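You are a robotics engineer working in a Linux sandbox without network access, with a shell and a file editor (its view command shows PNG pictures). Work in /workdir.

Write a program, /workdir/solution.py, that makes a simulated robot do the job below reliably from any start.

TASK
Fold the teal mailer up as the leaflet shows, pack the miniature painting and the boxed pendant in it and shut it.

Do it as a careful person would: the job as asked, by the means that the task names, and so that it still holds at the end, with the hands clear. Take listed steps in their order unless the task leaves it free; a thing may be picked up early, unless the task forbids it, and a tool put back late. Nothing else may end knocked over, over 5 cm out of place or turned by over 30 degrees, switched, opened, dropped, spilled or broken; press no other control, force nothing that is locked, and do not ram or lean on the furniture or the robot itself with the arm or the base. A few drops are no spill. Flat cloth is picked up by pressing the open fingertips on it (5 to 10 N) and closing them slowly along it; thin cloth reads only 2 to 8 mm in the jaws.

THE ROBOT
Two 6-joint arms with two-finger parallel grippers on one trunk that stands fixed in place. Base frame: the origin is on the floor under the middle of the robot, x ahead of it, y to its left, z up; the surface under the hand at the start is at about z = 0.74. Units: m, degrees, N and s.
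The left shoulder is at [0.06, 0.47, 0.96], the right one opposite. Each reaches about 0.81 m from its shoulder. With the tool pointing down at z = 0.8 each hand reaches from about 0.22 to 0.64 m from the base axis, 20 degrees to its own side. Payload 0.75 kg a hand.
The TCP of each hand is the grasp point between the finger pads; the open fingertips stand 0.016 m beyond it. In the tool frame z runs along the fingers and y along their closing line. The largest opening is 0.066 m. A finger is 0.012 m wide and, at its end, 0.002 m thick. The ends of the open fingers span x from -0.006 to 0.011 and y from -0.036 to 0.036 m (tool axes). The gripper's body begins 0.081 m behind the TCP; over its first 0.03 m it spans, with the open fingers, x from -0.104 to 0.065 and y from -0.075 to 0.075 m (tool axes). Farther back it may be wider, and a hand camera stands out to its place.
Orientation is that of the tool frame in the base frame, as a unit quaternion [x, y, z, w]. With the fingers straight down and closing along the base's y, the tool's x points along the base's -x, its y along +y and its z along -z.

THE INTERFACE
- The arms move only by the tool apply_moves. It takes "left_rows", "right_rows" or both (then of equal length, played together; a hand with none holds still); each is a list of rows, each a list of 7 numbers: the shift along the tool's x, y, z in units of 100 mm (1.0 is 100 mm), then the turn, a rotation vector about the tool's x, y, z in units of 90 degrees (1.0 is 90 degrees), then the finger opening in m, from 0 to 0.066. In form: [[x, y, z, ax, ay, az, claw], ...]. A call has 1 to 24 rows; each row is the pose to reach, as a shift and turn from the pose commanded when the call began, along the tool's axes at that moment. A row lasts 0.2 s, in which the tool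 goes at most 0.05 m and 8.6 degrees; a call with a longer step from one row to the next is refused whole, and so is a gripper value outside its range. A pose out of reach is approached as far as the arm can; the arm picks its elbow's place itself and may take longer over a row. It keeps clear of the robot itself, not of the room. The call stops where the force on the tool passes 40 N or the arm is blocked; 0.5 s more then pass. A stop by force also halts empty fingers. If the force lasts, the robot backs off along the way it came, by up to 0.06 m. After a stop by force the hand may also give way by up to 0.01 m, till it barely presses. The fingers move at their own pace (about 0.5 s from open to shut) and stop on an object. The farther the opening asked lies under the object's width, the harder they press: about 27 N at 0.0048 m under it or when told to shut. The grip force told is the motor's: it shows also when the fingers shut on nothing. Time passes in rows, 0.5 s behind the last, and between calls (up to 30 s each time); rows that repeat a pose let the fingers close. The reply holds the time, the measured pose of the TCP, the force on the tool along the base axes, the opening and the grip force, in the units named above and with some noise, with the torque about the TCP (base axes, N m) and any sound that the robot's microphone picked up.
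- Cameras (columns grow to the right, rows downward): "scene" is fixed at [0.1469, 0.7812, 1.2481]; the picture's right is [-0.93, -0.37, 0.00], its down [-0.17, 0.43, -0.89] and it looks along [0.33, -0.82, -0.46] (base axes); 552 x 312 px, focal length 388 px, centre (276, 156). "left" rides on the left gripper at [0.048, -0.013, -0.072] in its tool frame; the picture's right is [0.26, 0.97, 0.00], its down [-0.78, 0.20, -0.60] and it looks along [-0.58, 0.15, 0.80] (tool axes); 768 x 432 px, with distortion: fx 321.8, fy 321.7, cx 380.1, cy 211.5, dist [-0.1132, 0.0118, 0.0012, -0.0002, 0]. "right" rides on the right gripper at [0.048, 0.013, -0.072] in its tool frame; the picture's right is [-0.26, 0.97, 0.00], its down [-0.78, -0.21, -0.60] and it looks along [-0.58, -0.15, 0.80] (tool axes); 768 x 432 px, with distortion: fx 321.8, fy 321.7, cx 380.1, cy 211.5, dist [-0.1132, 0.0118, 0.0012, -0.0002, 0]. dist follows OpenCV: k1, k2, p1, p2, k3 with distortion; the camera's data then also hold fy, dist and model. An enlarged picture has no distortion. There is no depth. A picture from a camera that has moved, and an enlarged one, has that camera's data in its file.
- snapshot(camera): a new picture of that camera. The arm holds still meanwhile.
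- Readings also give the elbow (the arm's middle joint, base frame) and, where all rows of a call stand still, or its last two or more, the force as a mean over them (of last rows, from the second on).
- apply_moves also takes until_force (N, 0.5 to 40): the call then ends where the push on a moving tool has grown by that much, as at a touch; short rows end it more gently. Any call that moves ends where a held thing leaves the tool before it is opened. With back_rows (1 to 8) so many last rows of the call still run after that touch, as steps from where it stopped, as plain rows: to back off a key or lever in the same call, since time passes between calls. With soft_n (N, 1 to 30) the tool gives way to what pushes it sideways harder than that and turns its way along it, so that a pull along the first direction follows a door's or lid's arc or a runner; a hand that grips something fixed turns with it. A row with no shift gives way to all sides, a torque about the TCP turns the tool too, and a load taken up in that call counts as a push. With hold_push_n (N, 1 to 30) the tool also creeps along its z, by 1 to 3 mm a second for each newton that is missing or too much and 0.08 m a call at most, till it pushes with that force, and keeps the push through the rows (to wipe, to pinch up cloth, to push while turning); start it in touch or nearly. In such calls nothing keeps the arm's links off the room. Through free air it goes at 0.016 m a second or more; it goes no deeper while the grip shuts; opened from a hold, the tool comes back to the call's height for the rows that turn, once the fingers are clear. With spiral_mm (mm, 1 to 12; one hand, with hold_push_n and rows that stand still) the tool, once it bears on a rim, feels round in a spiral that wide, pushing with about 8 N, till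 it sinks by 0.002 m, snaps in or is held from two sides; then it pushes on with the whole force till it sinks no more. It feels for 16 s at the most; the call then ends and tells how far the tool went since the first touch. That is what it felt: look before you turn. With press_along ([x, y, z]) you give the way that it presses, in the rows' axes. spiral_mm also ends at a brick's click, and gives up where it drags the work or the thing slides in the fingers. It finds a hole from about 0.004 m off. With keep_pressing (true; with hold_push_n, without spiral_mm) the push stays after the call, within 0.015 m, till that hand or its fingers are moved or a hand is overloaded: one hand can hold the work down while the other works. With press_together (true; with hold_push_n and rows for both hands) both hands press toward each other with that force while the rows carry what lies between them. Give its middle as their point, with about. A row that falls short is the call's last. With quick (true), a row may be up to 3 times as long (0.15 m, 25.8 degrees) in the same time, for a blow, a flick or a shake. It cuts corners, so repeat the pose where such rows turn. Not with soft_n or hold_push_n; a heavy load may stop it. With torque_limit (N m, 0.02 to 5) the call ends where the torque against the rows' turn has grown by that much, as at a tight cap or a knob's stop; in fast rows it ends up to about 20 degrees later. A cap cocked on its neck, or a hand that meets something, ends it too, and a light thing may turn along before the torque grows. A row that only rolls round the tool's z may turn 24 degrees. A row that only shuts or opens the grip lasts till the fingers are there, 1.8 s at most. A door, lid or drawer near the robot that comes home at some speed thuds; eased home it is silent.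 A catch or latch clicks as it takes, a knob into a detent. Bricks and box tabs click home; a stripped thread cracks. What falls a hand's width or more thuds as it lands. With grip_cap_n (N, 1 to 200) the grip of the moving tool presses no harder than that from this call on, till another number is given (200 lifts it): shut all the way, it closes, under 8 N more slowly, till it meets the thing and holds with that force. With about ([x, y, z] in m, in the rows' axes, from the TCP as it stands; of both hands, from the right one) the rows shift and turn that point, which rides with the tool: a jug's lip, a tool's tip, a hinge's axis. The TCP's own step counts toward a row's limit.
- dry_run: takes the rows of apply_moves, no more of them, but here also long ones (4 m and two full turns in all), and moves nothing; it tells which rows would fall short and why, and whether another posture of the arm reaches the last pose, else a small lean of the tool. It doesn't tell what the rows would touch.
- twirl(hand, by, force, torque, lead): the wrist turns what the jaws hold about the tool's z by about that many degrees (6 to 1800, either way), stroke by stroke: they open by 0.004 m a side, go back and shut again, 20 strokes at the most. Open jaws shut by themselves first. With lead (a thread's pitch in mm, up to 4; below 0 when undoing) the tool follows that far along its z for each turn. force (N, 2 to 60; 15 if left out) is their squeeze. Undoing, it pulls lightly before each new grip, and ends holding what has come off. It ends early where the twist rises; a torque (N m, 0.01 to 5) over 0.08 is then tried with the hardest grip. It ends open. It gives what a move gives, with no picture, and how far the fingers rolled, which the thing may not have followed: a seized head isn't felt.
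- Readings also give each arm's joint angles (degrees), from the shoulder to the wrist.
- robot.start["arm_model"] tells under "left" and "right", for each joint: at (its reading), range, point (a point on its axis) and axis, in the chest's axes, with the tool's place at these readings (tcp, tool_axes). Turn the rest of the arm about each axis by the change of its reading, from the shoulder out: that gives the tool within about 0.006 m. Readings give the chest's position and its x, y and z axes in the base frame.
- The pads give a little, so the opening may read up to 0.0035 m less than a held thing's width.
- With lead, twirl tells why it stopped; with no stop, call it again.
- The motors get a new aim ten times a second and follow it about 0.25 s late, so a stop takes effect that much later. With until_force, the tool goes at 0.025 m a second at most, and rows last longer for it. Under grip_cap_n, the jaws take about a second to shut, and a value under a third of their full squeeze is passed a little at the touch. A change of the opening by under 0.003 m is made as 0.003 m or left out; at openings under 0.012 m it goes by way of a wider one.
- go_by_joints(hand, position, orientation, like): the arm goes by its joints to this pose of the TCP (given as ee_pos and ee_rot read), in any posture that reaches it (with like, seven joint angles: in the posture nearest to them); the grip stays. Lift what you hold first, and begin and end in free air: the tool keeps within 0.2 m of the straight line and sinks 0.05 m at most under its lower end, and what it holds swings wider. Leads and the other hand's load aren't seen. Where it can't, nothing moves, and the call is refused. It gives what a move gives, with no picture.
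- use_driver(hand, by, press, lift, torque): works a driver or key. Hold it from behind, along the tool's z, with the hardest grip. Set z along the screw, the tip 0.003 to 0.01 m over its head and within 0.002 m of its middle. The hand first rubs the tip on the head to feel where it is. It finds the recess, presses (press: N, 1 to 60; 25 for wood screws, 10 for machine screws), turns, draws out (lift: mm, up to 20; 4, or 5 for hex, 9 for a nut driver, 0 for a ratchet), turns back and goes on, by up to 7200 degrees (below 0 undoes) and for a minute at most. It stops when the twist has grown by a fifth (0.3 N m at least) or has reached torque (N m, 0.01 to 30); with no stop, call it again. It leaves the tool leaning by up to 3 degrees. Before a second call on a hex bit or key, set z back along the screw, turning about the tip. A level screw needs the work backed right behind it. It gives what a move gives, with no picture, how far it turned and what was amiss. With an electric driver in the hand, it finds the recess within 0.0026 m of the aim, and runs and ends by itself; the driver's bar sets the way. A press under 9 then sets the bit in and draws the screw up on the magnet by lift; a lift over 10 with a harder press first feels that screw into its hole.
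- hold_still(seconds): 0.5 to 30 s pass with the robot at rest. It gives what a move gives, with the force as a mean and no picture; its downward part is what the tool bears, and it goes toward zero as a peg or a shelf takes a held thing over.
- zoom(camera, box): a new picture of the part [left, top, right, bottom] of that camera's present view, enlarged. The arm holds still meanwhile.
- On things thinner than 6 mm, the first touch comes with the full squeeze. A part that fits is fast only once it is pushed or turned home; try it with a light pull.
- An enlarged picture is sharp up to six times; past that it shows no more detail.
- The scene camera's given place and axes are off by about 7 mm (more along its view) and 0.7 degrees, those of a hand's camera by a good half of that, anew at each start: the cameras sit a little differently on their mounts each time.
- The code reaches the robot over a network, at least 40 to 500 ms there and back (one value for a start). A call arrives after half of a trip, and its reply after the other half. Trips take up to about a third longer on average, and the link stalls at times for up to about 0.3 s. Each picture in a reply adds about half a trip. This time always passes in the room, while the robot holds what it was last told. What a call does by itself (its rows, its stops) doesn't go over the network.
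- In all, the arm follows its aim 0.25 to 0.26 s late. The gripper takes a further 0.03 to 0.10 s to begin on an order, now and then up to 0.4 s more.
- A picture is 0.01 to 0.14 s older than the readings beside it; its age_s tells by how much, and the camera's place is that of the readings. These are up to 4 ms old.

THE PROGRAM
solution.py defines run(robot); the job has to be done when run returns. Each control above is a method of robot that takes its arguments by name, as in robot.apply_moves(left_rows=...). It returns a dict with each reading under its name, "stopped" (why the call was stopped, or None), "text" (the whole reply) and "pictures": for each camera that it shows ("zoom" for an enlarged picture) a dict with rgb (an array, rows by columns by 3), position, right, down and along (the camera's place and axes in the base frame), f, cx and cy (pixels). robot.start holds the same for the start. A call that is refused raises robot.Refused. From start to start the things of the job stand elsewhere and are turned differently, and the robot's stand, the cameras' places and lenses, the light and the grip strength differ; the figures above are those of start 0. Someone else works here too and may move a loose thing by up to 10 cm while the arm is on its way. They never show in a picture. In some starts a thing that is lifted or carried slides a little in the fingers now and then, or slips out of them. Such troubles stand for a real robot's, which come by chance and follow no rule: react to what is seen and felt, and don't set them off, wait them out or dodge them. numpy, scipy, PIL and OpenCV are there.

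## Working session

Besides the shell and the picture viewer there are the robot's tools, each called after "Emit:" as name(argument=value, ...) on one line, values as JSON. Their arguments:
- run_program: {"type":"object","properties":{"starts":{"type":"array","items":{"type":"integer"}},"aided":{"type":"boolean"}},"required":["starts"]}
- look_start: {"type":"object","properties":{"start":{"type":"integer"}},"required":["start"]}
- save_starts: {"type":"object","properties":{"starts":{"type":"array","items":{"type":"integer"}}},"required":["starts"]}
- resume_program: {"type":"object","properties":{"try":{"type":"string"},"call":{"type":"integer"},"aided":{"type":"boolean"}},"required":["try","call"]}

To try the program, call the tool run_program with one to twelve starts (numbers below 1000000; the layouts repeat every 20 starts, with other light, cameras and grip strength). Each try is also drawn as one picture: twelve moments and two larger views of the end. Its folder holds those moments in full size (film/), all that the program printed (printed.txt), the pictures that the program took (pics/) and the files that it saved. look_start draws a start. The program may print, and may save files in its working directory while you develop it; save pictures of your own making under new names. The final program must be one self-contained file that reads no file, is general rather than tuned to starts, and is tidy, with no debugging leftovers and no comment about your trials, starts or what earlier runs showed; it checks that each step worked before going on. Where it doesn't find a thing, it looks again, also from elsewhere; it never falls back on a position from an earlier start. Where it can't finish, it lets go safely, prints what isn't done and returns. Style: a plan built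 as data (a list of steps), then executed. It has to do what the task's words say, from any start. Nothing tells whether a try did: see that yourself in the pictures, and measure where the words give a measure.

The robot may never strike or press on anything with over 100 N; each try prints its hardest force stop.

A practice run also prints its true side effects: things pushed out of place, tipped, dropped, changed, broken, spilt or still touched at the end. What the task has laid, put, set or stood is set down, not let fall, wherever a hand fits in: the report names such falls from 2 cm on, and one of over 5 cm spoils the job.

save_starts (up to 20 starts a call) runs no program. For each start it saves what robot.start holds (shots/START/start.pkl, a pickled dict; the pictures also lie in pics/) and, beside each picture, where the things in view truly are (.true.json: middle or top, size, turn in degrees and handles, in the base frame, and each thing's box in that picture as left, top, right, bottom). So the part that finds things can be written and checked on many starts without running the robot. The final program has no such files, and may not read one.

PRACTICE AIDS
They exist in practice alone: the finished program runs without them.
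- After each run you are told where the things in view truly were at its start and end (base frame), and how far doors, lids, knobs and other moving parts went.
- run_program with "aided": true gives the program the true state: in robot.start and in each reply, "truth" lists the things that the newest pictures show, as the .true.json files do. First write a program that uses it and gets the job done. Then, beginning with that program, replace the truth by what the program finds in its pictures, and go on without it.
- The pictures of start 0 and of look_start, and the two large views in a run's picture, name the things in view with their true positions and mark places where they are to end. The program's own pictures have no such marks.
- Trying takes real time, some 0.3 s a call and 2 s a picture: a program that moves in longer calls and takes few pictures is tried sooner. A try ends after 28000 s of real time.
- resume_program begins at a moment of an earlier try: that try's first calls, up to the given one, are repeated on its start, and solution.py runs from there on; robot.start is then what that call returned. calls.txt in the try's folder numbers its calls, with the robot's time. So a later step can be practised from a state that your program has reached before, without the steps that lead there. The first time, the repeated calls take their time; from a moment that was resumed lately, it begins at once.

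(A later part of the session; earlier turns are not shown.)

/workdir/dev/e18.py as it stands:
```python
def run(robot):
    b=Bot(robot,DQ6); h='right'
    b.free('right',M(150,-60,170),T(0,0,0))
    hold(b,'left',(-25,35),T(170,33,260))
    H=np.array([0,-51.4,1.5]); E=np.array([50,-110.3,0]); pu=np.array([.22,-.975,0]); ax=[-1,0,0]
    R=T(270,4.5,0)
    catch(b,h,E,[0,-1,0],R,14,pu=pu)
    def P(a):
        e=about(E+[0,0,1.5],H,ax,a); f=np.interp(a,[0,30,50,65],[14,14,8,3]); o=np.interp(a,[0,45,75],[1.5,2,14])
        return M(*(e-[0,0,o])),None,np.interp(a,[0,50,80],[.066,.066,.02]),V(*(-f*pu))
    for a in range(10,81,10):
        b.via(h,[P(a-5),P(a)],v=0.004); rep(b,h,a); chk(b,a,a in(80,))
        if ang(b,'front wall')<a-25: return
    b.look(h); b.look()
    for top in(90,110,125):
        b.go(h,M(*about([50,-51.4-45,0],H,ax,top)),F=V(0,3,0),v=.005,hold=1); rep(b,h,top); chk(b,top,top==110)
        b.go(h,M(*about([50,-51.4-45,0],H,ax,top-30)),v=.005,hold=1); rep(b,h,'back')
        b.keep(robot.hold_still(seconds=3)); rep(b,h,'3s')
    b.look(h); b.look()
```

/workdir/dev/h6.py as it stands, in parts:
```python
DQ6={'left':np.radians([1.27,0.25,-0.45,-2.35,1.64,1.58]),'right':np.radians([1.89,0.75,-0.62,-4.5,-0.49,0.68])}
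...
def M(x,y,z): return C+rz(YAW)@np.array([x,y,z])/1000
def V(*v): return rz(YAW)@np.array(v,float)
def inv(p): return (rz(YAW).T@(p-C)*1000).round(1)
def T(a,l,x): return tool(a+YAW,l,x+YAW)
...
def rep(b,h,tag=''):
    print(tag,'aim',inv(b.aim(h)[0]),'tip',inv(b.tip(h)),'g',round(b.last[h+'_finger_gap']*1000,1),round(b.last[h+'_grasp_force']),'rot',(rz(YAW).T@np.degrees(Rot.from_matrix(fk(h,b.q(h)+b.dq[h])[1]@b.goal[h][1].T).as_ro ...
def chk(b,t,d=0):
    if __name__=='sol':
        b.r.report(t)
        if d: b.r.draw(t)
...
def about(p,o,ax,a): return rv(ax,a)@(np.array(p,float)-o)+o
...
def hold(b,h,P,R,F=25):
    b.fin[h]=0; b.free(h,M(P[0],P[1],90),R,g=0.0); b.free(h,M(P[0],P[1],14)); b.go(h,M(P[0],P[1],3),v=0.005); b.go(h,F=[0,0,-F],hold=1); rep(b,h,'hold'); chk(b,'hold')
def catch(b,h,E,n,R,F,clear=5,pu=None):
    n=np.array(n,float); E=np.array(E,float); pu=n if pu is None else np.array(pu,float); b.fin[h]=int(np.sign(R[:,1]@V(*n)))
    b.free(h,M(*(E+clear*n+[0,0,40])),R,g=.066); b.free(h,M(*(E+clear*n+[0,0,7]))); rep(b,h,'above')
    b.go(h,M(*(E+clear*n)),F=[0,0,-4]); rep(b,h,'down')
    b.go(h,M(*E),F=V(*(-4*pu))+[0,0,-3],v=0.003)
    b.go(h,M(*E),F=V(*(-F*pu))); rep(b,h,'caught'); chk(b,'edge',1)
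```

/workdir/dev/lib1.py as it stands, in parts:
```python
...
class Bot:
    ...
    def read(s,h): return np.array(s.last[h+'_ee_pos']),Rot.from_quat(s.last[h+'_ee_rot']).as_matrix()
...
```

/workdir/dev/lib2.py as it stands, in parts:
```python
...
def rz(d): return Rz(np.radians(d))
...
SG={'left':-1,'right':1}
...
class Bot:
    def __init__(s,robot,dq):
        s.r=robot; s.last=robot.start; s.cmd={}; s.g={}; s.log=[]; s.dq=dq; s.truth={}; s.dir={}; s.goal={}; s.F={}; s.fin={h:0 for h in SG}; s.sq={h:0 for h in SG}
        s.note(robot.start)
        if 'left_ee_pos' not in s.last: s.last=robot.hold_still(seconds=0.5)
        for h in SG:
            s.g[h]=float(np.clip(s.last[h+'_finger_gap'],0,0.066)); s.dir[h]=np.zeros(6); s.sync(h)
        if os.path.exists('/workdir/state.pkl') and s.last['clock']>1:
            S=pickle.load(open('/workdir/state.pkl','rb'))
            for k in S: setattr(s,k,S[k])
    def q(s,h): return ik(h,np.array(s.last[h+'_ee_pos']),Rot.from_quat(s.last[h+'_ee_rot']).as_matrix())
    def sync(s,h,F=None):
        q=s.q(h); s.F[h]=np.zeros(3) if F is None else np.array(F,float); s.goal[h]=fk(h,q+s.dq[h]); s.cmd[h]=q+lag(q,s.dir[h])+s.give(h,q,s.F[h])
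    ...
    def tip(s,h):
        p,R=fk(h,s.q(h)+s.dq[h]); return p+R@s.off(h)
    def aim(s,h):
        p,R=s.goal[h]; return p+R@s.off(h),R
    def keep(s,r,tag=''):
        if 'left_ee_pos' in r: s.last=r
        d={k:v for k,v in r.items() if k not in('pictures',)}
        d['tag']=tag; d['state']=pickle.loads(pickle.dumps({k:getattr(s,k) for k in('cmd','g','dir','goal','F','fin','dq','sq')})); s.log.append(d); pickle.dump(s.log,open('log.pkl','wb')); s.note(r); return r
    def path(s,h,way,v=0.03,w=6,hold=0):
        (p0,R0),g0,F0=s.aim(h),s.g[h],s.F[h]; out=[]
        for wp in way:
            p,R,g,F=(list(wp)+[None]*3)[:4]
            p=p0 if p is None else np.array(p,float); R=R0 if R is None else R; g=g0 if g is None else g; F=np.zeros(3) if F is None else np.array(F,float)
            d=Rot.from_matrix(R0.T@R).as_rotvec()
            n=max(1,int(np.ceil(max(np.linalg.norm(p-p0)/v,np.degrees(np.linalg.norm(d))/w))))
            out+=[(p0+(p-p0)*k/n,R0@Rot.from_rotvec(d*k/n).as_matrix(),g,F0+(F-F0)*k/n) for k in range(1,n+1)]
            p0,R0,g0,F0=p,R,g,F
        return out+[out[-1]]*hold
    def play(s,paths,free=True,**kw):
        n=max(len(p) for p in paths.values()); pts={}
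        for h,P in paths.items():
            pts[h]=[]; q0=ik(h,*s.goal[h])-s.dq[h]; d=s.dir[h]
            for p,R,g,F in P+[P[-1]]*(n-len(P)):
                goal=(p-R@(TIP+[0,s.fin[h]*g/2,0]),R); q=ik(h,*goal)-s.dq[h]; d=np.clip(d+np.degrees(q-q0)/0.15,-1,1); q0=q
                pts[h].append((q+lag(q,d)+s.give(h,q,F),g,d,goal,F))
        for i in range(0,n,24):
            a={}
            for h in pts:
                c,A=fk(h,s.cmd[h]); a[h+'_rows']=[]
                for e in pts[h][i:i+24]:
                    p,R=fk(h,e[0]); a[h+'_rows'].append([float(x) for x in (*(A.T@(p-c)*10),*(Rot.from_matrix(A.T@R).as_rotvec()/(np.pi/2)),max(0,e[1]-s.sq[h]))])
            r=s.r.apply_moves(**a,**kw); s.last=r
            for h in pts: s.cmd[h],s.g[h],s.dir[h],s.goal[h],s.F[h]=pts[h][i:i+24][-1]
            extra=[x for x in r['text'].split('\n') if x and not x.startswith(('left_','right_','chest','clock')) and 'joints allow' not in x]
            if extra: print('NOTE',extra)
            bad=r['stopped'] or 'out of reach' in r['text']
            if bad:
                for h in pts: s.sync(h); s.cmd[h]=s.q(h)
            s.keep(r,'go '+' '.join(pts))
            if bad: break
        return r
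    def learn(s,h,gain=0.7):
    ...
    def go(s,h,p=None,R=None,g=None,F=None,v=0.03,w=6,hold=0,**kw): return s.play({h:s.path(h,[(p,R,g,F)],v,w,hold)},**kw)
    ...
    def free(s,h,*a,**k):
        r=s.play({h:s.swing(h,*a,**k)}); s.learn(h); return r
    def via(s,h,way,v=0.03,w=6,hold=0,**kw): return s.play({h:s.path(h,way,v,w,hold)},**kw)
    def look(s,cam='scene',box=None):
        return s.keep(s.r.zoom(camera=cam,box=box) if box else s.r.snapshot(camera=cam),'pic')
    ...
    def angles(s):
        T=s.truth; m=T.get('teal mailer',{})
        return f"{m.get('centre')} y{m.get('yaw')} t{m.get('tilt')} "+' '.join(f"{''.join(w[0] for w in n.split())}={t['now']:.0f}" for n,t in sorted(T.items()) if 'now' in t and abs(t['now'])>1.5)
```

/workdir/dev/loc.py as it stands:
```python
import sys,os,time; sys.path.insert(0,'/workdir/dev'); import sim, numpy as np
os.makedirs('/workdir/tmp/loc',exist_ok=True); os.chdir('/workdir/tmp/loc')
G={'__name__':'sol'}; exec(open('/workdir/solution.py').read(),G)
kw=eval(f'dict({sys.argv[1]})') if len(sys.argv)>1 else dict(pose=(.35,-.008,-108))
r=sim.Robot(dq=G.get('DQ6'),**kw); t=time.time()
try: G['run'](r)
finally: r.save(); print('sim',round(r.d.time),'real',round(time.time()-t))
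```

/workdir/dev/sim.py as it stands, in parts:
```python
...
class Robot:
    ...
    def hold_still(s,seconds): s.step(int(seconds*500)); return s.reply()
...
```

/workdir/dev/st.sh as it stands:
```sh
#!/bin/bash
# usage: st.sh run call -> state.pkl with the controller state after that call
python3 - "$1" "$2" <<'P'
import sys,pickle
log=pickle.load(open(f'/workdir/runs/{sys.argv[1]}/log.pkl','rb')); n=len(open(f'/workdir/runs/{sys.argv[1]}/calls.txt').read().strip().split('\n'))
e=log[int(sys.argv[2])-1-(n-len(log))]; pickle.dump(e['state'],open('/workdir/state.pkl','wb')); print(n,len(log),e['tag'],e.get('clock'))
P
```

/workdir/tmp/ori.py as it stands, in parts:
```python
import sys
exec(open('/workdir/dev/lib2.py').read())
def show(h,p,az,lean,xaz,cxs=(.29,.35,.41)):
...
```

Emit:
run_program(starts=[6], aided=true)

```text
start 6: the program ran to its end; ended at 18 s after 13 calls; force stops 1, the hardest at 40 N; side effects: none; picture: runs/021_start6/film.png
truly, at the start (base frame, m): teal mailer middle [0.35, -0.008, 0.741], turned -108.0 degrees; miniature painting middle [0.365, 0.304, 0.748], turned -84.0 degrees; teal mailer inside top [0.354, -0.009, 0.743], turned -108.0 degrees; boxed pendant middle [0.338, -0.267, 0.749], turned -91.0 degrees; teal mailer right wall top middle [0.303, -0.152, 0.741], turned to -0.0 degrees (shut 90.0, open 0.0); teal mailer right outer wall middle [0.314, -0.12, 0.741], turned to -0.0 degrees (shut 90.0, open 0.0); teal mailer right inner wall middle [0.293, -0.182, 0.741], turned to -0.0 degrees (shut 90.0, open 0.0); teal mailer right back ear middle [0.392, -0.135, 0.741], turned to 0.0 degrees (shut 90.0, open 0.0); teal mailer right front ear middle [0.241, -0.085, 0.741], turned to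 -0.0 degrees (shut 90.0, open 0.0); teal mailer right lid wing middle [0.472, -0.152, 0.741], turned to 0.0 degrees (shut 90.0, open 0.0); teal mailer back wall middle [0.428, -0.034, 0.741], turned to -0.0 degrees (shut 90.0, open 0.0); teal mailer left front ear middle [0.308, 0.119, 0.741], turned to -0.0 degrees (shut 90.0, open 0.0); teal mailer front wall middle [0.274, 0.017, 0.741], turned to 0.0 degrees (shut 90.0, open 0.0); teal mailer left wall top middle [0.398, 0.135, 0.741], turned to -0.0 degrees (shut 90.0, open 0.0); teal mailer left inner wall middle [0.408, 0.165, 0.741], turned to -0.0 degrees (shut 90.0, open 0.0); teal mailer left outer wall middle [0.387, 0.104, 0.741], turned to -0.0 degrees (shut 90.0, open 0.0)
truly, at the end (base frame, m): teal mailer middle [0.373, -0.01, 0.742], turned -105.0 degrees; miniature painting middle [0.365, 0.304, 0.748], turned -84.0 degrees; teal mailer inside top [0.377, -0.011, 0.743], turned -105.0 degrees; boxed pendant middle [0.338, -0.267, 0.749], turned -91.0 degrees; teal mailer back wall middle [0.451, -0.031, 0.742], turned to 0.1 degrees (shut 90.0, open 0.0); teal mailer right front ear middle [0.268, -0.094, 0.742], turned to 0.1 degrees (shut 90.0, open 0.0); teal mailer front wall middle [0.295, 0.01, 0.742], turned to -0.1 degrees (shut 90.0, open 0.0); teal mailer left outer wall middle [0.403, 0.104, 0.742], turned to 0.1 degrees (shut 90.0, open 0.0); teal mailer right outer wall middle [0.343, -0.124, 0.742], turned to 0.1 degrees (shut 90.0, open 0.0); teal mailer left back ear middle [0.477, 0.073, 0.742], turned to 0.5 degrees (shut 90.0, open 0.0); teal mailer right wall top middle [0.334, -0.156, 0.742], turned to -0.1 degrees (shut 90.0, open 0.0); teal mailer left wall top middle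 [0.411, 0.136, 0.742], turned to 0.0 degrees (shut 90.0, open 0.0); teal mailer left front ear middle [0.323, 0.114, 0.742], turned to 0.5 degrees (shut 90.0, open 0.0); teal mailer lid middle [0.528, -0.051, 0.742], turned to -0.0 degrees (shut 90.0, open 0.0); teal mailer right inner wall middle [0.326, -0.187, 0.742], turned to -0.0 degrees (shut 90.0, open 0.0); teal mailer right back ear middle [0.422, -0.134, 0.742], turned to 0.5 degrees (shut 90.0, open 0.0)
truly, parts that move: teal mailer right wall top turns from 90 (shut) to 0 (open) degrees: -0 at the start, -0.1 to -0 on the way, -0.1 at the end; teal mailer right outer wall turns from 90 (shut) to 0 (open) degrees: -0 at the start, -0 to 0.5 on the way, 0.1 at the end; teal mailer right inner wall turns from 90 (shut) to 0 (open) degrees: -0 at the start, -0 to -0 on the way, -0 at the end; teal mailer right back ear turns from 90 (shut) to 0 (open) degrees: 0 at the start, 0 to 0.5 on the way, 0.5 at the end; teal mailer right front ear turns from 90 (shut) to 0 (open) degrees: -0 at the start, -0 to 0.1 on the way, 0.1 at the end; teal mailer right lid wing turns from 90 (shut) to 0 (open) degrees: 0 at the start, 0 to 0 on the way, -0 at the end; teal mailer back wall turns from 90 (shut) to 0 (open) degrees: -0 at the start, -0 to 0.1 on the way, 0.1 at the end; teal mailer left front ear turns from 90 (shut) to 0 (open) degrees: -0 at the start, -0 to 0.5 on the way, 0.5 at the end
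hold aim [-25.  35.   3.] tip [-25.9  36.8   2. ] g 0.0 24 rot [0.3 0.3 0.1] F [-4. -7. 24.] [0.35, -0.008, 0.741] y-108.0 t0 
above aim [  50.  -115.3    7. ] tip [  52.7 -116.9    6.1] g 66.1 0 rot [ 0.1 -0.5  0.2] F [-1. -0.  3.] [0.35, -0.008, 0.741] y-108.0 t0 
down aim [  50.  -115.3    0. ] tip [  52.6 -115.8    0.3] g 65.8 0 rot [ 0.1 -0.4  0.8] F [ 4. -1. 12.] [0.35, -0.008, 0.741] y-108.0 t0 
NOTE ['stops so far: 1, the hardest at 40 N', 'stopped in row 1 (left hand): the force on the tool passed its limit at 40 N (the readings are from after the stop); the commanded pose is now the measured one']
caught aim [  51.  -106.4    0.4] tip [  51.  -106.4    0.4] g 66.1 0 rot [0. 0. 0.] F [ 2. -0. -1.] [0.358, -0.007, 0.742] y-106.0 t0 
NOTE ['stops so far: 1, the hardest at 40 N']
10 aim [  50.  -109.4   10.1] tip [ 50.7 -61.9  15.1] g 66.1 0 rot [ 1.9  0.9 -3.7] F [ 0. -0. -4.] [0.373, -0.01, 0.742] y-105.0 t0 
NOTE ['stops so far: 1, the hardest at 40 N']
20 aim [  50.  -106.7   19.9] tip [ 50.7 -58.5  25.4] g 66.1 0 rot [ 2.1  1.  -3.5] F [-5.  0. -6.] [0.373, -0.01, 0.742] y-105.0 t0 
NOTE ['stops so far: 1, the hardest at 40 N']
30 aim [  50.  -102.4   29.1] tip [ 52.2 -54.2  33.8] g 66.1 0 rot [ 2.1  0.8 -3.6] F [-1.  0. -7.] [0.373, -0.01, 0.742] y-105.0 t0
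```

```bash
cd /workdir; python3 - <<'E'
import pickle,numpy as np
log=pickle.load(open('runs/021_start6/log.pkl','rb'))
for e in log[2:11]: print(e['tag'],e['clock'],e['left_ee_pos'],e['left_force'],e.get('left_mean force'),e['right_ee_pos'],e['right_force'],e['stopped'])
print(log[9]['text'])
E
```

```text
go left 6.4 [0.3927, 0.0097, 0.7642] [-7.6, 7.4, 4.0] None [0.2428, -0.1315, 0.9264] [0.0, -0.6, 3.0] None
go left 7.6 [0.3949, 0.0084, 0.7543] [-7.1, 8.3, 4.6] None [0.2427, -0.1316, 0.9262] [-0.5, 0.3, 2.5] None
go left 8.6 [0.395, 0.0086, 0.752] [-5.6, 5.5, 24.3] None [0.2426, -0.1316, 0.9261] [0.8, -0.4, 2.7] None
go right 10.4 [0.3951, 0.0086, 0.752] [-2.5, 2.8, 25.3] None [0.2562, -0.0311, 0.8025] [-4.3, -7.4, 1.8] None
go right 11.4 [0.3951, 0.0086, 0.752] [-2.7, 3.8, 25.1] None [0.2549, -0.0342, 0.7678] [0.2, 1.4, 2.6] None
go right 12.2 [0.3951, 0.0086, 0.752] [-2.2, 1.8, 24.8] None [0.2562, -0.0342, 0.762] [-1.9, -3.7, 12.4] None
go right 13.2 [0.3952, 0.0086, 0.752] [-1.9, 1.8, 24.0] None [0.2574, -0.0335, 0.7618] [-8.2, -3.6, 12.4] None
go right 14.3 [0.3978, 0.0084, 0.7549] [1.2, -0.9, 0.7] None [0.2657, -0.0354, 0.7623] [-0.8, -1.6, -0.6] stopped in row 1 (left hand): the force on the tool passed its limit at 40 N (the readings are from after the stop); the commanded pose is now the measured one
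go right 15.7 [0.3977, 0.0086, 0.7547] [1.3, -1.8, 0.4] None [0.3063, -0.0516, 0.7775] [-0.1, 0.0, -4.1] None
clock: 14.3
left_ee_pos: [0.3978, 0.0084, 0.7549]
left_ee_rot: [0.238, 0.934, -0.26, -0.052]
left_force: [1.2, -0.9, 0.7]
left_torque: [-0.02, 0.15, 0.0]
left_finger_gap: 0.0
left_grasp_force: 0.1
left_joint angles: [44.0, 54.2, 0.0, 68.1, 37.1, 53.5, -6.2]
left_elbow: [0.2599, 0.277, 1.0869]
right_ee_pos: [0.2657, -0.0354, 0.7623]
right_ee_rot: [-0.571, 0.821, -0.01, 0.008]
right_force: [-0.8, -1.6, -0.6]
right_torque: [0.14, -0.14, 0.03]
right_finger_gap: 0.0661
right_grasp_force: 0.0
right_joint angles: [65.2, 41.4, 0.0, 86.4, -1.7, 52.0, -3.3]
right_elbow: [0.1619, -0.249, 1.1462]
right joints allow a turn about the tool's z of: [170.0, -170.0]
chest position: [-0.0001, -0.0, 0.9601]
chest axes: [[1.0, 0.0, 0.0], [0.0, 1.0, 0.0], [0.0, 0.0, 1.0]]
stops so far: 1, the hardest at 40 N
stopped in row 1 (left hand): the force on the tool passed its limit at 40 N (the readings are from after the stop); the commanded pose is now the measured one
```

```bash
cd /workdir; python3 - <<'E'
s=open('dev/lib2.py').read()
s=s.replace("np.degrees(np.linalg.norm(d))/w))))","np.degrees(np.linalg.norm(d))/w,np.linalg.norm((F-F0)*[1,1,.25])/1.3))))")
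s=s.replace("('left_','right_','chest','clock')","('left_','right_','chest','clock','stops so far')")
s=s.replace("                for h in pts: s.sync(h); s.cmd[h]=s.q(h)","                for h in SG:\n                    if h in pts or f'({h} hand)' in str(r['stopped']): s.sync(h); s.cmd[h]=s.q(h)")
s=s.replace("            if bad: break\n","            if bad: raise SystemExit('stopped')\n")
open('dev/lib2.py','w').write(s)
s=open('dev/h6.py').read()
s=s.replace("b.go(h,M(*(E+clear*n)),F=[0,0,-4]); rep","b.go(h,M(*(E+clear*n))+[0,0,(b.aim(h)[0]-b.tip(h))[2]-.0005],v=.004); rep")
s=s.replace("    b.go(h,M(*E),F=V(*(-4*pu))+[0,0,-3],v=0.003)\n    b.go(h,M(*E),F=V(*(-F*pu)))","    z=b.aim(h)[0][2]; b.go(h,np.r_[M(*E)[:2],z],F=V(*(-F*pu)))")
s=s.replace("R,F=25","R,F=20")
s=s.replace(",b.angles())",",(rz(YAW).T@b.last[('left' if h=='right' else 'right')+'_force']).round(0),b.angles())")
open('dev/h6.py','w').write(s)
E
sed -i "s/R,14,pu/R,10,pu/; s/\[14,14,8,3\]/[10,9,5,3]/" dev/e18.py
cat dev/lib2.py dev/h6.py dev/e18.py > solution.py; python3 dev/loc.py | cut -c1-170 | head -16
```

```text
hold aim [-25.  35.   3.] tip [-23.9  35.    3.5] g -0.8 7 rot [ 0.1 -0.1 -0.1] F [-1. -1. 21.] [0. 0. 0.] [0.3499, -0.0081, 0.7415] y-108.0 t0 
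    hold touch ['l:base'] near [] 
above aim [  50.  -115.3    7. ] tip [  51.5 -115.8    5.4] g 66.0 0 rot [-0.  -0.3  0. ] F [0. 0. 0.] [-1. -1. 20.] [0.3498, -0.0081, 0.7415] y-108.0 t0 
down aim [  50.  -115.3    1.1] tip [  51.1 -115.8    0.3] g 66.0 0 rot [-0.  -0.2  0. ] F [0. 0. 0.] [-1. -1. 20.] [0.3498, -0.0081, 0.7415] y-108.0 t0 
caught aim [  50.  -110.3    1.1] tip [  51.2 -109.8    0.2] g 66.9 5 rot [ 0.2 -0.1  0.2] F [  5. -10.   5.] [-1. -0. 20.] [0.3499, -0.0081, 0.7415] y-108.0 t0 
    edge touch ['l:base', 'r:front wall', 'r:table'] near ['right rail|stand 11'] 
10 aim [  50.  -109.4   10.1] tip [  51.2 -106.9   12.5] g 66.8 5 rot [0.2 0.  0.2] F [ 3. -9. -0.] [-1.  0. 21.] [0.3516, -0.0078, 0.7415] y-107.5 t0 fw=12
    10 touch ['l:base', 'r:front wall'] near ['right rail|stand 18'] 
20 aim [  50.  -106.7   19.9] tip [  50.3 -103.8   23.2] g 66.8 4 rot [0.2 0.1 0.2] F [ 4. -8. -1.] [-0. -1. 21.] [0.3519, -0.0073, 0.7415] y-107.7 t0 fw=23
    20 touch ['l:base', 'r:front wall'] near [] 
30 aim [  50.  -102.4   29.1] tip [ 49.2 -98.3  34. ] g 66.7 4 rot [0.2 0.3 0. ] F [ 4. -8.  1.] [-1. -0. 20.] [0.3522, -0.0067, 0.7415] y-107.9 t0 fw=35
    30 touch ['l:base', 'r:front wall'] near [] 
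40 aim [ 50.  -96.5  37.4] tip [ 48.7 -91.7  42.5] g 66.5 3 rot [ 0.2  0.5 -0.2] F [ 3. -6.  1.] [-1. -0. 20.] [0.3523, -0.0064, 0.7415] y-108.0 t0 fw=46
    40 touch ['l:base', 'r:front wall'] near [] 
50 aim [ 50.  -89.3  42.6] tip [ 48.6 -86.7  47.2] g 66.4 2 rot [ 0.1  0.5 -0.1] F [ 2. -4.  0.] [-1. -0. 20.] [0.3523, -0.0063, 0.7415] y-108.1 t0 fw=52
    50 touch ['l:base', 'r:front wall'] near [] 
```

Emit:
run_program(starts=[6], aided=true)

```text
start 6: the program ran to its end; ended at 20 s after 12 calls; force stops 0; side effects: mailer is still touched; picture: runs/022_start6/film.png
truly, at the start (base frame, m): teal mailer middle [0.35, -0.008, 0.741], turned -108.0 degrees; miniature painting middle [0.365, 0.304, 0.748], turned -84.0 degrees; teal mailer inside top [0.354, -0.009, 0.743], turned -108.0 degrees; boxed pendant middle [0.338, -0.267, 0.749], turned -91.0 degrees; teal mailer right wall top middle [0.303, -0.152, 0.741], turned to -0.0 degrees (shut 90.0, open 0.0); teal mailer right outer wall middle [0.314, -0.12, 0.741], turned to -0.0 degrees (shut 90.0, open 0.0); teal mailer right inner wall middle [0.293, -0.182, 0.741], turned to -0.0 degrees (shut 90.0, open 0.0); teal mailer right back ear middle [0.392, -0.135, 0.741], turned to 0.0 degrees (shut 90.0, open 0.0); teal mailer right front ear middle [0.241, -0.085, 0.741], turned to -0.0 degrees (shut 90.0, open 0.0); teal mailer right lid wing middle [0.472, -0.152, 0.741], turned to 0.0 degrees (shut 90.0, open 0.0); teal mailer back wall middle [0.428, -0.034, 0.741], turned to -0.0 degrees (shut 90.0, open 0.0); teal mailer left front ear middle [0.308, 0.119, 0.741], turned to -0.0 degrees (shut 90.0, open 0.0); teal mailer front wall middle [0.274, 0.017, 0.741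], turned to 0.0 degrees (shut 90.0, open 0.0); teal mailer left wall top middle [0.398, 0.135, 0.741], turned to -0.0 degrees (shut 90.0, open 0.0); teal mailer left inner wall middle [0.408, 0.165, 0.741], turned to -0.0 degrees (shut 90.0, open 0.0); teal mailer left outer wall middle [0.387, 0.104, 0.741], turned to -0.0 degrees (shut 90.0, open 0.0)
truly, at the end (base frame, m): teal mailer middle [0.357, -0.009, 0.741], turned -106.0 degrees; miniature painting middle [0.365, 0.304, 0.748], turned -84.0 degrees; teal mailer inside top [0.361, -0.01, 0.743], turned -106.0 degrees; boxed pendant middle [0.338, -0.267, 0.749], turned -91.0 degrees; teal mailer back wall middle [0.435, -0.031, 0.742], turned to 0.1 degrees (shut 90.0, open 0.0); teal mailer front wall middle [0.279, 0.013, 0.742], turned to 0.3 degrees (shut 90.0, open 0.0); teal mailer right front ear middle [0.251, -0.091, 0.742], turned to 0.0 degrees (shut 90.0, open 0.0); teal mailer left back ear middle [0.463, 0.073, 0.742], turned to 0.2 degrees (shut 90.0, open 0.0); teal mailer right outer wall middle [0.325, -0.123, 0.742], turned to 0.5 degrees (shut 90.0, open 0.0); teal mailer left outer wall middle [0.389, 0.104, 0.742], turned to 0.2 degrees (shut 90.0, open 0.0); teal mailer right wall top middle [0.316, -0.154, 0.742], turned to -0.0 degrees (shut 90.0, open 0.0); teal mailer left wall top middle [0.398, 0.136, 0.742], turned to -0.0 degrees (shut 90.0, open 0.0); teal mailer lid middle [0.511, -0.053, 0.742], turned to -0.2 degrees (shut 90.0, open 0.0); teal mailer left lid wing middle [0.538, 0.042, 0.742], turned to 0.0 degrees (shut 90.0, open 0.0); teal mailer left front ear middle [0.309, 0.116, 0.742], turned to 0.0 degrees (shut 90.0, open 0.0); teal mailer right back ear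 middle [0.404, -0.134, 0.742], turned to 0.4 degrees (shut 90.0, open 0.0)
truly, parts that move: teal mailer right wall top turns from 90 (shut) to 0 (open) degrees: -0 at the start, -0 to -0 on the way, -0 at the end; teal mailer right outer wall turns from 90 (shut) to 0 (open) degrees: -0 at the start, -0 to 0.5 on the way, 0.5 at the end; teal mailer right inner wall turns from 90 (shut) to 0 (open) degrees: -0 at the start, -0 to -0 on the way, -0 at the end; teal mailer right back ear turns from 90 (shut) to 0 (open) degrees: 0 at the start, 0 to 0.4 on the way, 0.4 at the end; teal mailer right front ear turns from 90 (shut) to 0 (open) degrees: -0 at the start, -0 to -0 on the way, 0 at the end; teal mailer right lid wing turns from 90 (shut) to 0 (open) degrees: 0 at the start, 0 to 0 on the way, -0 at the end; teal mailer back wall turns from 90 (shut) to 0 (open) degrees: -0 at the start, -0 to 0.2 on the way, 0.1 at the end; teal mailer left front ear turns from 90 (shut) to 0 (open) degrees: -0 at the start, -0 to -0 on the way, 0 at the end
hold aim [-25.  35.   3.] tip [-24.5  37.7   2.2] g 0.0 24 rot [ 0.3 -0.2  0.1] F [ 0.  2. 21.] [-3.  1.  2.] [0.35, -0.008, 0.741] y-108.0 t0 
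above aim [  50.  -115.3    7. ] tip [  52.9 -116.1    6.4] g 66.1 0 rot [ 0.3 -0.1  0.2] F [-1. -0.  3.] [-1.  1. 21.] [0.35, -0.008, 0.741] y-108.0 t0 
down aim [  50.  -115.3    0.1] tip [  54.6 -115.5    0.4] g 66.1 0 rot [ 0.1 -0.8  0.7] F [13. -1.  9.] [-1.  1. 21.] [0.35, -0.008, 0.741] y-108.0 t0 
caught aim [  50.  -110.3    0.1] tip [  52.9 -110.5   -0. ] g 66.1 0 rot [ 0.1 -0.4  1.4] F [  9. -12.   7.] [ 1.  0. 20.] [0.351, -0.008, 0.741] y-108.0 t0 
10 aim [  50.  -109.4   10.1] tip [  54.5 -102.4    7.4] g 66.1 0 rot [ 0.3 -0.8  0.4] F [-4. -8. -8.] [-4. -7. 20.] [0.356, -0.009, 0.741] y-106.0 t0 fw=6
20 aim [  50.  -106.7   19.9] tip [ 50.2 -67.3  23.2] g 66.1 0 rot [ 1.3  0.6 -2.9] F [-0.  1. -6.] [-3. -5. 20.] [0.357, -0.009, 0.741] y-106.0 t0 
30 aim [  50.  -102.4   29.1] tip [ 49.7 -66.3  31.1] g 66.1 0 rot [ 1.4  0.6 -3. ] F [-2.  0. -6.] [-3. -4. 19.] [0.357, -0.009, 0.741] y-106.0 t0
```

```bash
cd /workdir
tail -3 runs/016_start6/calls.txt; cat dev/e11.py; dev/st.sh 016_start6 25
cat > dev/e19.py <<'E'
def run(robot):
    b=Bot(robot,DQ6); h='right'; H=np.array([85,0,1.5]); ax=[0,-1,0]
    b.go(h,M(130,75,37),v=.005,hold=1); rep(b,h,'released')
    b.go(h,M(135,75,25),T(0,0,90+180*int((rz(YAW).T@b.aim(h)[1])[1,0]<0)),v=.005); rep(b,h,'low')
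    b.go(h,g=.05,hold=3); rep(b,h,'g')
    for x in(125,120,115,110,105,100,95,90):
        b.go(h,M(x,75,25+(130-x)*.3),v=.003); rep(b,h,x); print(b.last['right_grasp_force'],b.last['right_finger_gap'],np.degrees(b.cmd[h]-b.q(h)).round(2))
    for x in(80,70,60,50):
        z=min(38,1.5+np.sqrt(42**2-(85-x)**2))
        b.go(h,M(x,75,z),v=.003); rep(b,h,x); print(b.last['right_grasp_force'],b.last['right_finger_gap'],np.degrees(b.cmd[h]-b.q(h)).round(2))
        b.go(h,M(x+24,75,z),v=.006); rep(b,h,'back')
    b.look(h); b.look(); b.keep(robot.hold_still(seconds=10)); rep(b,h)
E
cat dev/lib2.py dev/h6.py dev/e19.py > solution.py; python3 - <<'E'
import pickle,numpy as np
exec(open('/workdir/dev/lib2.py').read()); exec(open('/workdir/dev/h6.py').read())
S=pickle.load(open('/workdir/state.pkl','rb')); print(S['fin'],S['g'],S['F']); 
for h in SG: print(rz(YAW).T@S['goal'][h][1], inv(S['goal'][h][0]))
E
```

```text
23 25.1 s apply_moves
24 26.1 s apply_moves
25 27.3 s apply_moves
def run(robot):
    b=Bot(robot,DQ6)
    b.free('right',M(170,75,150),T(0,3,-90))
    b.free('left',M(-20,80,100),T(190,30,-90),g=0.0)
    b.free('left',M(-20,80,15))
    b.go('left',M(-20,80,3),v=0.005)
    b.go('left',F=[0,0,-15],hold=2); rep(b,'left')
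    b.fin['right']=-int(np.sign(b.aim('right')[1][2,1]))
    b.free('right',M(139,75,30))
    b.free('right',M(139,75,6)); rep(b,'right')
    b.go('right',M(138,75,0),F=[0,0,-4]); rep(b,'right')
    b.go('right',M(132.4,75,0),F=V(-3,0,-3),v=0.003); rep(b,'right')
    b.go('right',M(132.4,75,0),F=V(-5,0,0)); rep(b,'right')
    b.look('right')
    for a in range(10,131,10):
        c,s=cs(a)
        b.go('right',M(85+47.4*c,75,47.4*s),F=V(-5*c,0,-5*s),v=0.004); rep(b,'right',a)
    b.look('right')
    b.go('right',b.aim('right')[0]+[0,0,0.04]); rep(b,'right')
    b.look('right'); b.keep(robot.hold_still(seconds=3)); rep(b,'right')
25 14 go right 27.3
{'left': 0, 'right': -1} {'left': 0.0, 'right': 0.066} {'left': array([  0.,   0., -22.]), 'right': array([ 1.5451,  4.7553, -8.6603])}
[[ 0.0229 -0.8701  0.4924]
 [-0.996   0.0229  0.0868]
 [-0.0868 -0.4924 -0.866 ]] [-27.9  81.1  17.1]
[[-0.     -0.9986 -0.0523]
 [-1.      0.      0.    ]
 [ 0.      0.0523 -0.9986]] [76.6 77.5 58.8]
```

Emit:
resume_program(try="runs/016_start6", call=25, aided=true)

```text
start 6: the program ran to its end; ended at 68 s after 22 calls; force stops 0; side effects: mailer back is still touched; picture: runs/023_start6/film.png
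truly, at the start (base frame, m): teal mailer middle [0.35, -0.008, 0.741], turned -108.0 degrees; miniature painting middle [0.365, 0.304, 0.748], turned -84.0 degrees; teal mailer inside top [0.354, -0.009, 0.743], turned -108.0 degrees; boxed pendant middle [0.338, -0.267, 0.749], turned -91.0 degrees; teal mailer right wall top middle [0.303, -0.152, 0.741], turned to -0.0 degrees (shut 90.0, open 0.0); teal mailer right outer wall middle [0.314, -0.12, 0.741], turned to -0.0 degrees (shut 90.0, open 0.0); teal mailer right inner wall middle [0.293, -0.182, 0.741], turned to -0.0 degrees (shut 90.0, open 0.0); teal mailer right back ear middle [0.392, -0.135, 0.741], turned to 0.0 degrees (shut 90.0, open 0.0); teal mailer right front ear middle [0.241, -0.085, 0.741], turned to -0.0 degrees (shut 90.0, open 0.0); teal mailer right lid wing middle [0.472, -0.152, 0.741], turned to 0.0 degrees (shut 90.0, open 0.0); teal mailer back wall middle [0.428, -0.034, 0.741], turned to -0.0 degrees (shut 90.0, open 0.0); teal mailer left front ear middle [0.308, 0.119, 0.741], turned to -0.0 degrees (shut 90.0, open 0.0); teal mailer front wall middle [0.274, 0.017, 0.741], turned to 0.0 degrees (shut 90.0, open 0.0); teal mailer left wall top middle [0.398, 0.135, 0.741], turned to -0.0 degrees (shut 90.0, open 0.0); teal mailer left inner wall middle [0.408, 0.165, 0.741], turned to -0.0 degrees (shut 90.0, open 0.0); teal mailer left outer wall middle [0.387, 0.104, 0.741], turned to -0.0 degrees (shut 90.0, open 0.0)
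truly, at the end (base frame, m): teal mailer middle [0.384, 0.016, 0.742], turned -106.0 degrees; miniature painting middle [0.365, 0.304, 0.748], turned -84.0 degrees; teal mailer inside top [0.388, 0.014, 0.743], turned -106.0 degrees; boxed pendant middle [0.338, -0.267, 0.749], turned -91.0 degrees; teal mailer back wall middle [0.462, -0.007, 0.741], turned to 0.2 degrees (shut 90.0, open 0.0); teal mailer right back ear middle [0.431, -0.108, 0.751], turned to 24.5 degrees (shut 90.0, open 0.0); teal mailer right outer wall middle [0.351, -0.098, 0.742], turned to 0.3 degrees (shut 90.0, open 0.0); teal mailer left back ear middle [0.49, 0.097, 0.742], turned to 0.2 degrees (shut 90.0, open 0.0); teal mailer lid middle [0.538, -0.029, 0.741], turned to 0.1 degrees (shut 90.0, open 0.0); teal mailer right wall top middle [0.342, -0.129, 0.742], turned to -0.0 degrees (shut 90.0, open 0.0); teal mailer left lid wing middle [0.565, 0.066, 0.742], turned to 0.3 degrees (shut 90.0, open 0.0); teal mailer right lid wing middle [0.511, -0.123, 0.742], turned to 0.7 degrees (shut 90.0, open 0.0); teal mailer right inner wall middle [0.333, -0.16, 0.742], turned to -0.0 degrees (shut 90.0, open 0.0); teal mailer left outer wall middle [0.416, 0.129, 0.742], turned to 0.1 degrees (shut 90.0, open 0.0); teal mailer right front ear middle [0.278, -0.066, 0.742], turned to -0.0 degrees (shut 90.0, open 0.0); teal mailer left wall top middle [0.425, 0.161, 0.742], turned to -0.0 degrees (shut 90.0, open 0.0)
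truly, parts that move: teal mailer right wall top turns from 90 (shut) to 0 (open) degrees: -0 at the start, -0 to -0 on the way, -0 at the end; teal mailer right outer wall turns from 90 (shut) to 0 (open) degrees: -0 at the start, -0 to 0.3 on the way, 0.3 at the end; teal mailer right inner wall turns from 90 (shut) to 0 (open) degrees: -0 at the start, -0 to -0 on the way, -0 at the end; teal mailer right back ear turns from 90 (shut) to 0 (open) degrees: 0 at the start, -0.1 to 53.1 on the way, 24.5 at the end; teal mailer right front ear turns from 90 (shut) to 0 (open) degrees: -0 at the start, -0 to -0 on the way, -0 at the end; teal mailer right lid wing turns from 90 (shut) to 0 (open) degrees: 0 at the start, 0 to 0.7 on the way, 0.7 at the end; teal mailer back wall turns from 90 (shut) to 0 (open) degrees: -0 at the start, -0 to 0.2 on the way, 0.2 at the end; teal mailer left front ear turns from 90 (shut) to 0 (open) degrees: -0 at the start, -0 to -0 on the way, -0 at the end
4   0.23]
110 aim [110.  75.  31.] tip [112.1  78.7  29.4] g 50.0 0 rot [ 0.3 -0.4 -0. ] F [ 9. -4.  1.] [-2. -2. 24.] [0.351, -0.008, 0.742] y-108.0 t0 rbe=25
0.0 0.05 [ 0.52 -0.17  0.02  0.24  0.13  0.32]
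105 aim [105.   75.   32.5] tip [106.6  78.4  30.7] g 50.0 0 rot [ 0.2 -0.4  0.1] F [ 7. -4.  2.] [-2. -2. 24.] [0.351, -0.008, 0.742] y-108.0 t0 rbe=25
0.0 0.05 [ 0.47 -0.29  0.19  0.17  0.02  0.48]
100 aim [100.  75.  34.] tip [101.6  77.8  32.5] g 50.0 0 rot [ 0.2 -0.4  0.2] F [ 9. -4.  2.] [-2. -3. 24.] [0.351, -0.008, 0.742] y-108.0 t0 rbe=25
0.1 0.05 [ 0.4  -0.21  0.1   0.2   0.05  0.44]
95 aim [95.  75.  35.5] tip [99.7 78.5 33.9] g 50.0 0 rot [ 0.1 -0.7 -0.1] F [13. -4.  2.] [-2. -3. 25.] [0.351, -0.008, 0.742] y-108.0 t0 rbe=25
0.1 0.05 [ 0.64 -0.04 -0.32  0.17 -0.02  0.42]
90 aim [90. 75. 37.] tip [98.9 81.1 34.9] g 50.0 0 rot [-0.  -1.3 -0.2] F [19. -8.  4.] [-2. -3. 23.] [0.351, -0.008, 0.742] y-108.0 t0 rbe=25
0.0 0.05 [ 1.02 -0.07 -0.48  0.38 -0.44  0.63]
80 aim [80. 75. 38.] tip [91.4 86.5 35.5] g 50.0 0 rot [ 0.1 -1.6 -0.4] F [23. -7.  5.] [-4. -2. 23.] [0.358, -0.003, 0.742] y-108.0 t0 rbe=25
0.0 0.05 [ 1.59 -0.3  -0.2   0.59 -0.69  0.88]
back aim [104.  75.  38.] tip [106.5  79.3  37. ] g 50.0 0 rot [ 0.2 -0.4  0.3] F [-11.   6.  -4.] [-3. -1. 24.] [0.358, -0.003, 0.742] y-108.0 t0 rbe=25
70 aim [70. 75. 38.] tip [81.3 86.3 38.9] g 50.0 0 rot [ 0.1 -1.5 -0.4] F [27. -9.  8.] [-5. -1. 24.] [0.365, 0.002, 0.742] y-107.0 t0 rbe=25
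0.0 0.05 [ 1.55  0.09 -0.29  0.56 -0.88  0.86]
back aim [94. 75. 38.] tip [96.4 79.9 37.3] g 50.0 0 rot [ 0.3 -0.2  0.5] F [-11.   5.  -3.] [-4. -1. 26.] [0.365, 0.002, 0.742] y-107.0 t0 rbe=24
60 aim [60.  75.  35.2] tip [72.5 88.3 38.3] g 50.0 0 rot [ 0.3 -1.2 -0.1] F [29. -9.  9.] [-7. -0. 22.] [0.373, 0.008, 0.742] y-107.0 t0 rbe=24
0.1 0.05 [ 1.75  0.54 -0.77  0.56 -0.61  1.45]
back aim [84.  75.  35.2] tip [86.5 79.2 34.5] g 50.0 0 rot [ 0.2 -0.5  0.5] F [-12.   6.  -6.] [-7.  0. 26.] [0.373, 0.008, 0.742] y-107.0 t0 rbe=24
50 aim [50.  75.  24.7] tip [61.7 91.6 32. ] g 50.0 0 rot [ 0.3 -0.8 -0.1] F [ 33. -11.  14.] [-12.  -0.  22.] [0.384, 0.016, 0.742] y-106.0 t0 rbe=24
0.0 0.05 [ 2.06  0.88 -0.6   0.41 -0.67  1.76]
back aim [74.  75.  24.7] tip [76.7 78.9 23.8] g 50.0 0 rot [ 0.2 -0.4  0.2] F [-13.   6.  -5.] [-8.  0. 27.] [0.384, 0.016, 0.742] y-106.0 t0 rbe=24
 aim [74.  75.  24.7] tip [76.9 79.2 25.6] g 50.0 0 rot [ 0.3 -0.2  0.2] F [-9.  4. -4.] [-8.  0. 25.] [0.384, 0.016, 0.742] y-106.0 t0 rbe=24
```

```bash
cd /workdir
cat > dev/e19.py <<'E'
def run(robot):
    b=Bot(robot,DQ6); h='right'; H=np.array([85,0,1.5]); ax=[0,-1,0]
    if __name__!='sol':
        b.go(h,M(135,75,37),v=.005,hold=1); rep(b,h,'released')
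        b.go('left',b.aim('left')[0]+[0,0,.03])
    b.free(h,M(170,75,70),T(0,0,270))
    hold(b,'left',(-50,60),T(180,30,270))
    b.fin[h]=0; b.free(h,M(150,75,40),T(0,45,270),g=.01); b.fin[h]=1
    def P(a): return M(*about([85+38,75,0],H,ax,a)),T(0,np.interp(a,[20,110],[45,0]),270)
    b.free(h,M(138,75,7)); rep(b,h,'low'); b.via(h,[P(15)],v=.004)
    prev=15
    for top,back in((45,15),(70,30),(90,45),(110,55),(130,65),(150,75)):
        for a0,a1 in((prev,top-10),(top-10,top)):
            b.via(h,[P(a) for a in np.linspace(a0,a1,2+int((a1-a0)/6))[1:]],v=.006); rep(b,h,a1); print('     ',b.last['right_grasp_force'],np.degrees(b.cmd[h]-b.q(h)).round(2))
        b.via(h,[P(a) for a in np.linspace(top,back,6)[1:]],v=.01,hold=1); print('back',b.angles()); prev=back; chk(b,top)
    b.look(h); b.look(); print(b.angles())
    for i in range(2): b.keep(robot.hold_still(seconds=10)); print(b.angles())
E
cat dev/lib2.py dev/h6.py dev/e19.py > solution.py; python3 dev/loc.py "pose=(.35,-.008,-108),angles={'right back ear':25}" | grep -v "^      " | cut -c1-220
```

```text
hold aim [-50.  60.   3.] tip [-49.1  60.1   3.3] g -0.8 7 rot [-0.1 -0.2 -0. ] F [-2. -2. 27.] [0. 0. 0.] [0.3501, -0.0082, 0.7414] y-108.0 t0 rbe=25
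    hold touch ['l:back wall'] near [] 
low aim [138.  75.   7.] tip [137.7  75.6   8.5] g 9.9 0 rot [-0.1  0.4  0. ] F [11. -4. 12.] [-2. -3. 26.] [0.3502, -0.0084, 0.7415] y-108.1 t0 rbe=25
35 aim [117.   75.   22.1] tip [118.2  74.9  20.1] g 9.9 0 rot [ 0.1 -0.5 -0. ] F [ 1.  1. -0.] [-2. -3. 28.] [0.3502, -0.0086, 0.7415] y-108.1 t0 rbe=42
45 aim [112.9  75.   27.3] tip [114.1  75.2  25.7] g 9.9 0 rot [ 0.1 -0.4 -0.1] F [ 1.  1. -1.] [-2. -3. 27.] [0.3502, -0.0086, 0.7415] y-108.1 t0 rbe=52
back [0.3502, -0.0087, 0.7415] y-108.1 t0 rbe=37
    45 touch ['l:back wall', 'r:table', 'r:right back ear'] near ['right rail|boxed pendant 0', 'right rail|table 20'] 
60 aim [105.3  75.   33.7] tip [106.2  75.5  33.5] g 9.9 0 rot [ 0.1 -0.3 -0. ] F [ 2. -1.  1.] [-2. -3. 28.] [0.3503, -0.0087, 0.7415] y-108.0 t0 rbe=66
70 aim [99.4 75.  36.7] tip [101.3  75.8  34.4] g 9.9 0 rot [-0.  -0.5 -0.1] F [ 2. -1.  1.] [-2. -3. 27.] [0.3503, -0.0088, 0.7415] y-108.0 t0 rbe=73
back [0.3503, -0.0088, 0.7415] y-108.0 t0 rbe=56
    70 touch ['l:back wall', 'r:right back ear'] near [] 
80 aim [93.1 75.  38.7] tip [94.8 75.6 36.1] g 9.9 0 rot [-0.  -0.5 -0.1] F [ 1. -1. -1.] [-2. -3. 27.] [0.3503, -0.0089, 0.7415] y-108.0 t0 rbe=83
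90 aim [86.5 75.  39.5] tip [88.3 75.6 36.5] g 9.9 0 rot [-0.  -0.6 -0.1] F [0. 0. 0.] [-2. -3. 26.] [0.3504, -0.0089, 0.7415] y-108.0 t0 rbe=92
back [0.3504, -0.009, 0.7415] y-108.0 t0 rbe=75
    90 touch ['l:back wall', 'r:right back ear'] near [] 
100 aim [79.9 75.  39.2] tip [81.9 75.4 35.9] g 9.9 0 rot [-0.  -0.7 -0. ] F [2. 2. 0.] [-2. -2. 26.] [0.3504, -0.009, 0.7415] y-108.0 t0 rbe=102
110 aim [73.4 75.  37.7] tip [75.4 75.5 34.2] g 9.9 0 rot [ 0.  -0.7 -0. ] F [ 1. -1.  2.] [-2. -3. 26.] [0.3504, -0.009, 0.7415] y-108.0 t0 rbe=113
back [0.3504, -0.0091, 0.7415] y-108.0 t0 rbe=97
    110 touch ['l:back wall', 'r:right back ear'] near [] 
120 aim [67.3 75.  35.2] tip [69.1 75.3 31.7] g 9.9 0 rot [ 0.1 -0.8  0. ] F [1. 1. 2.] [-1. -2. 24.] [0.3505, -0.0091, 0.7415] y-108.0 t0 rbe=124
130 aim [61.7 75.  31.6] tip [63.6 75.3 28.2] g 9.9 0 rot [ 0.1 -0.8  0.1] F [ 1. -1.  2.] [-2. -3. 28.] [0.3505, -0.0091, 0.7415] y-108.0 t0 rbe=135
back [0.3505, -0.0092, 0.7415] y-108.0 t0 rbe=117
    130 touch ['l:back wall', 'r:right back ear'] near [] 
140 aim [56.9 75.  27.1] tip [58.4 74.8 23.9] g 9.9 0 rot [ 0.1 -0.7  0.1] F [2. 1. 1.] [-2. -2. 28.] [0.3506, -0.0092, 0.7415] y-108.0 t0 rbe=145
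150 aim [52.8 75.  21.8] tip [54.3 74.7 18.9] g 9.9 0 rot [ 0.1 -0.7  0.2] F [ 1. -0.  2.] [-1. -2. 21.] [0.3507, -0.0092, 0.7415] y-108.0 t0 rbe=154
back [0.3507, -0.0092, 0.7415] y-108.0 t0 rbe=137
    150 touch ['l:back wall', 'r:right back ear'] near ['left rail|right rail 16'] 
[0.3507, -0.0092, 0.7415] y-108.0 t0 rbe=137
[0.3507, -0.0092, 0.7415] y-108.1 t0 rbe=137
[0.3507, -0.0094, 0.7415] y-108.1 t0 rbe=137
sim 63 real 6
```

```bash
cd /workdir; sed -i 's/T(0,45,270)/T(0,38,270)/; s/\[45,0\]/[38,0]/; s/M(138,75,7)/M(138,75,9)/' dev/e19.py; cat dev/lib2.py dev/h6.py dev/e19.py > solution.py; python3 dev/loc.py "pose=(.35,-.008,-108),angles={'right back ear':25}" | grep touch | cut -c1-220
```

```text
    hold touch ['l:back wall'] near [] 
    45 touch ['l:back wall', 'r:right back ear'] near [] 
    70 touch ['l:back wall', 'r:right back ear'] near [] 
    90 touch ['l:back wall', 'r:right back ear'] near [] 
    110 touch ['l:back wall', 'r:right back ear'] near [] 
    130 touch ['l:back wall', 'r:right back ear'] near [] 
    150 touch ['l:back wall', 'r:right back ear'] near ['left rail|right rail 17'] 
```

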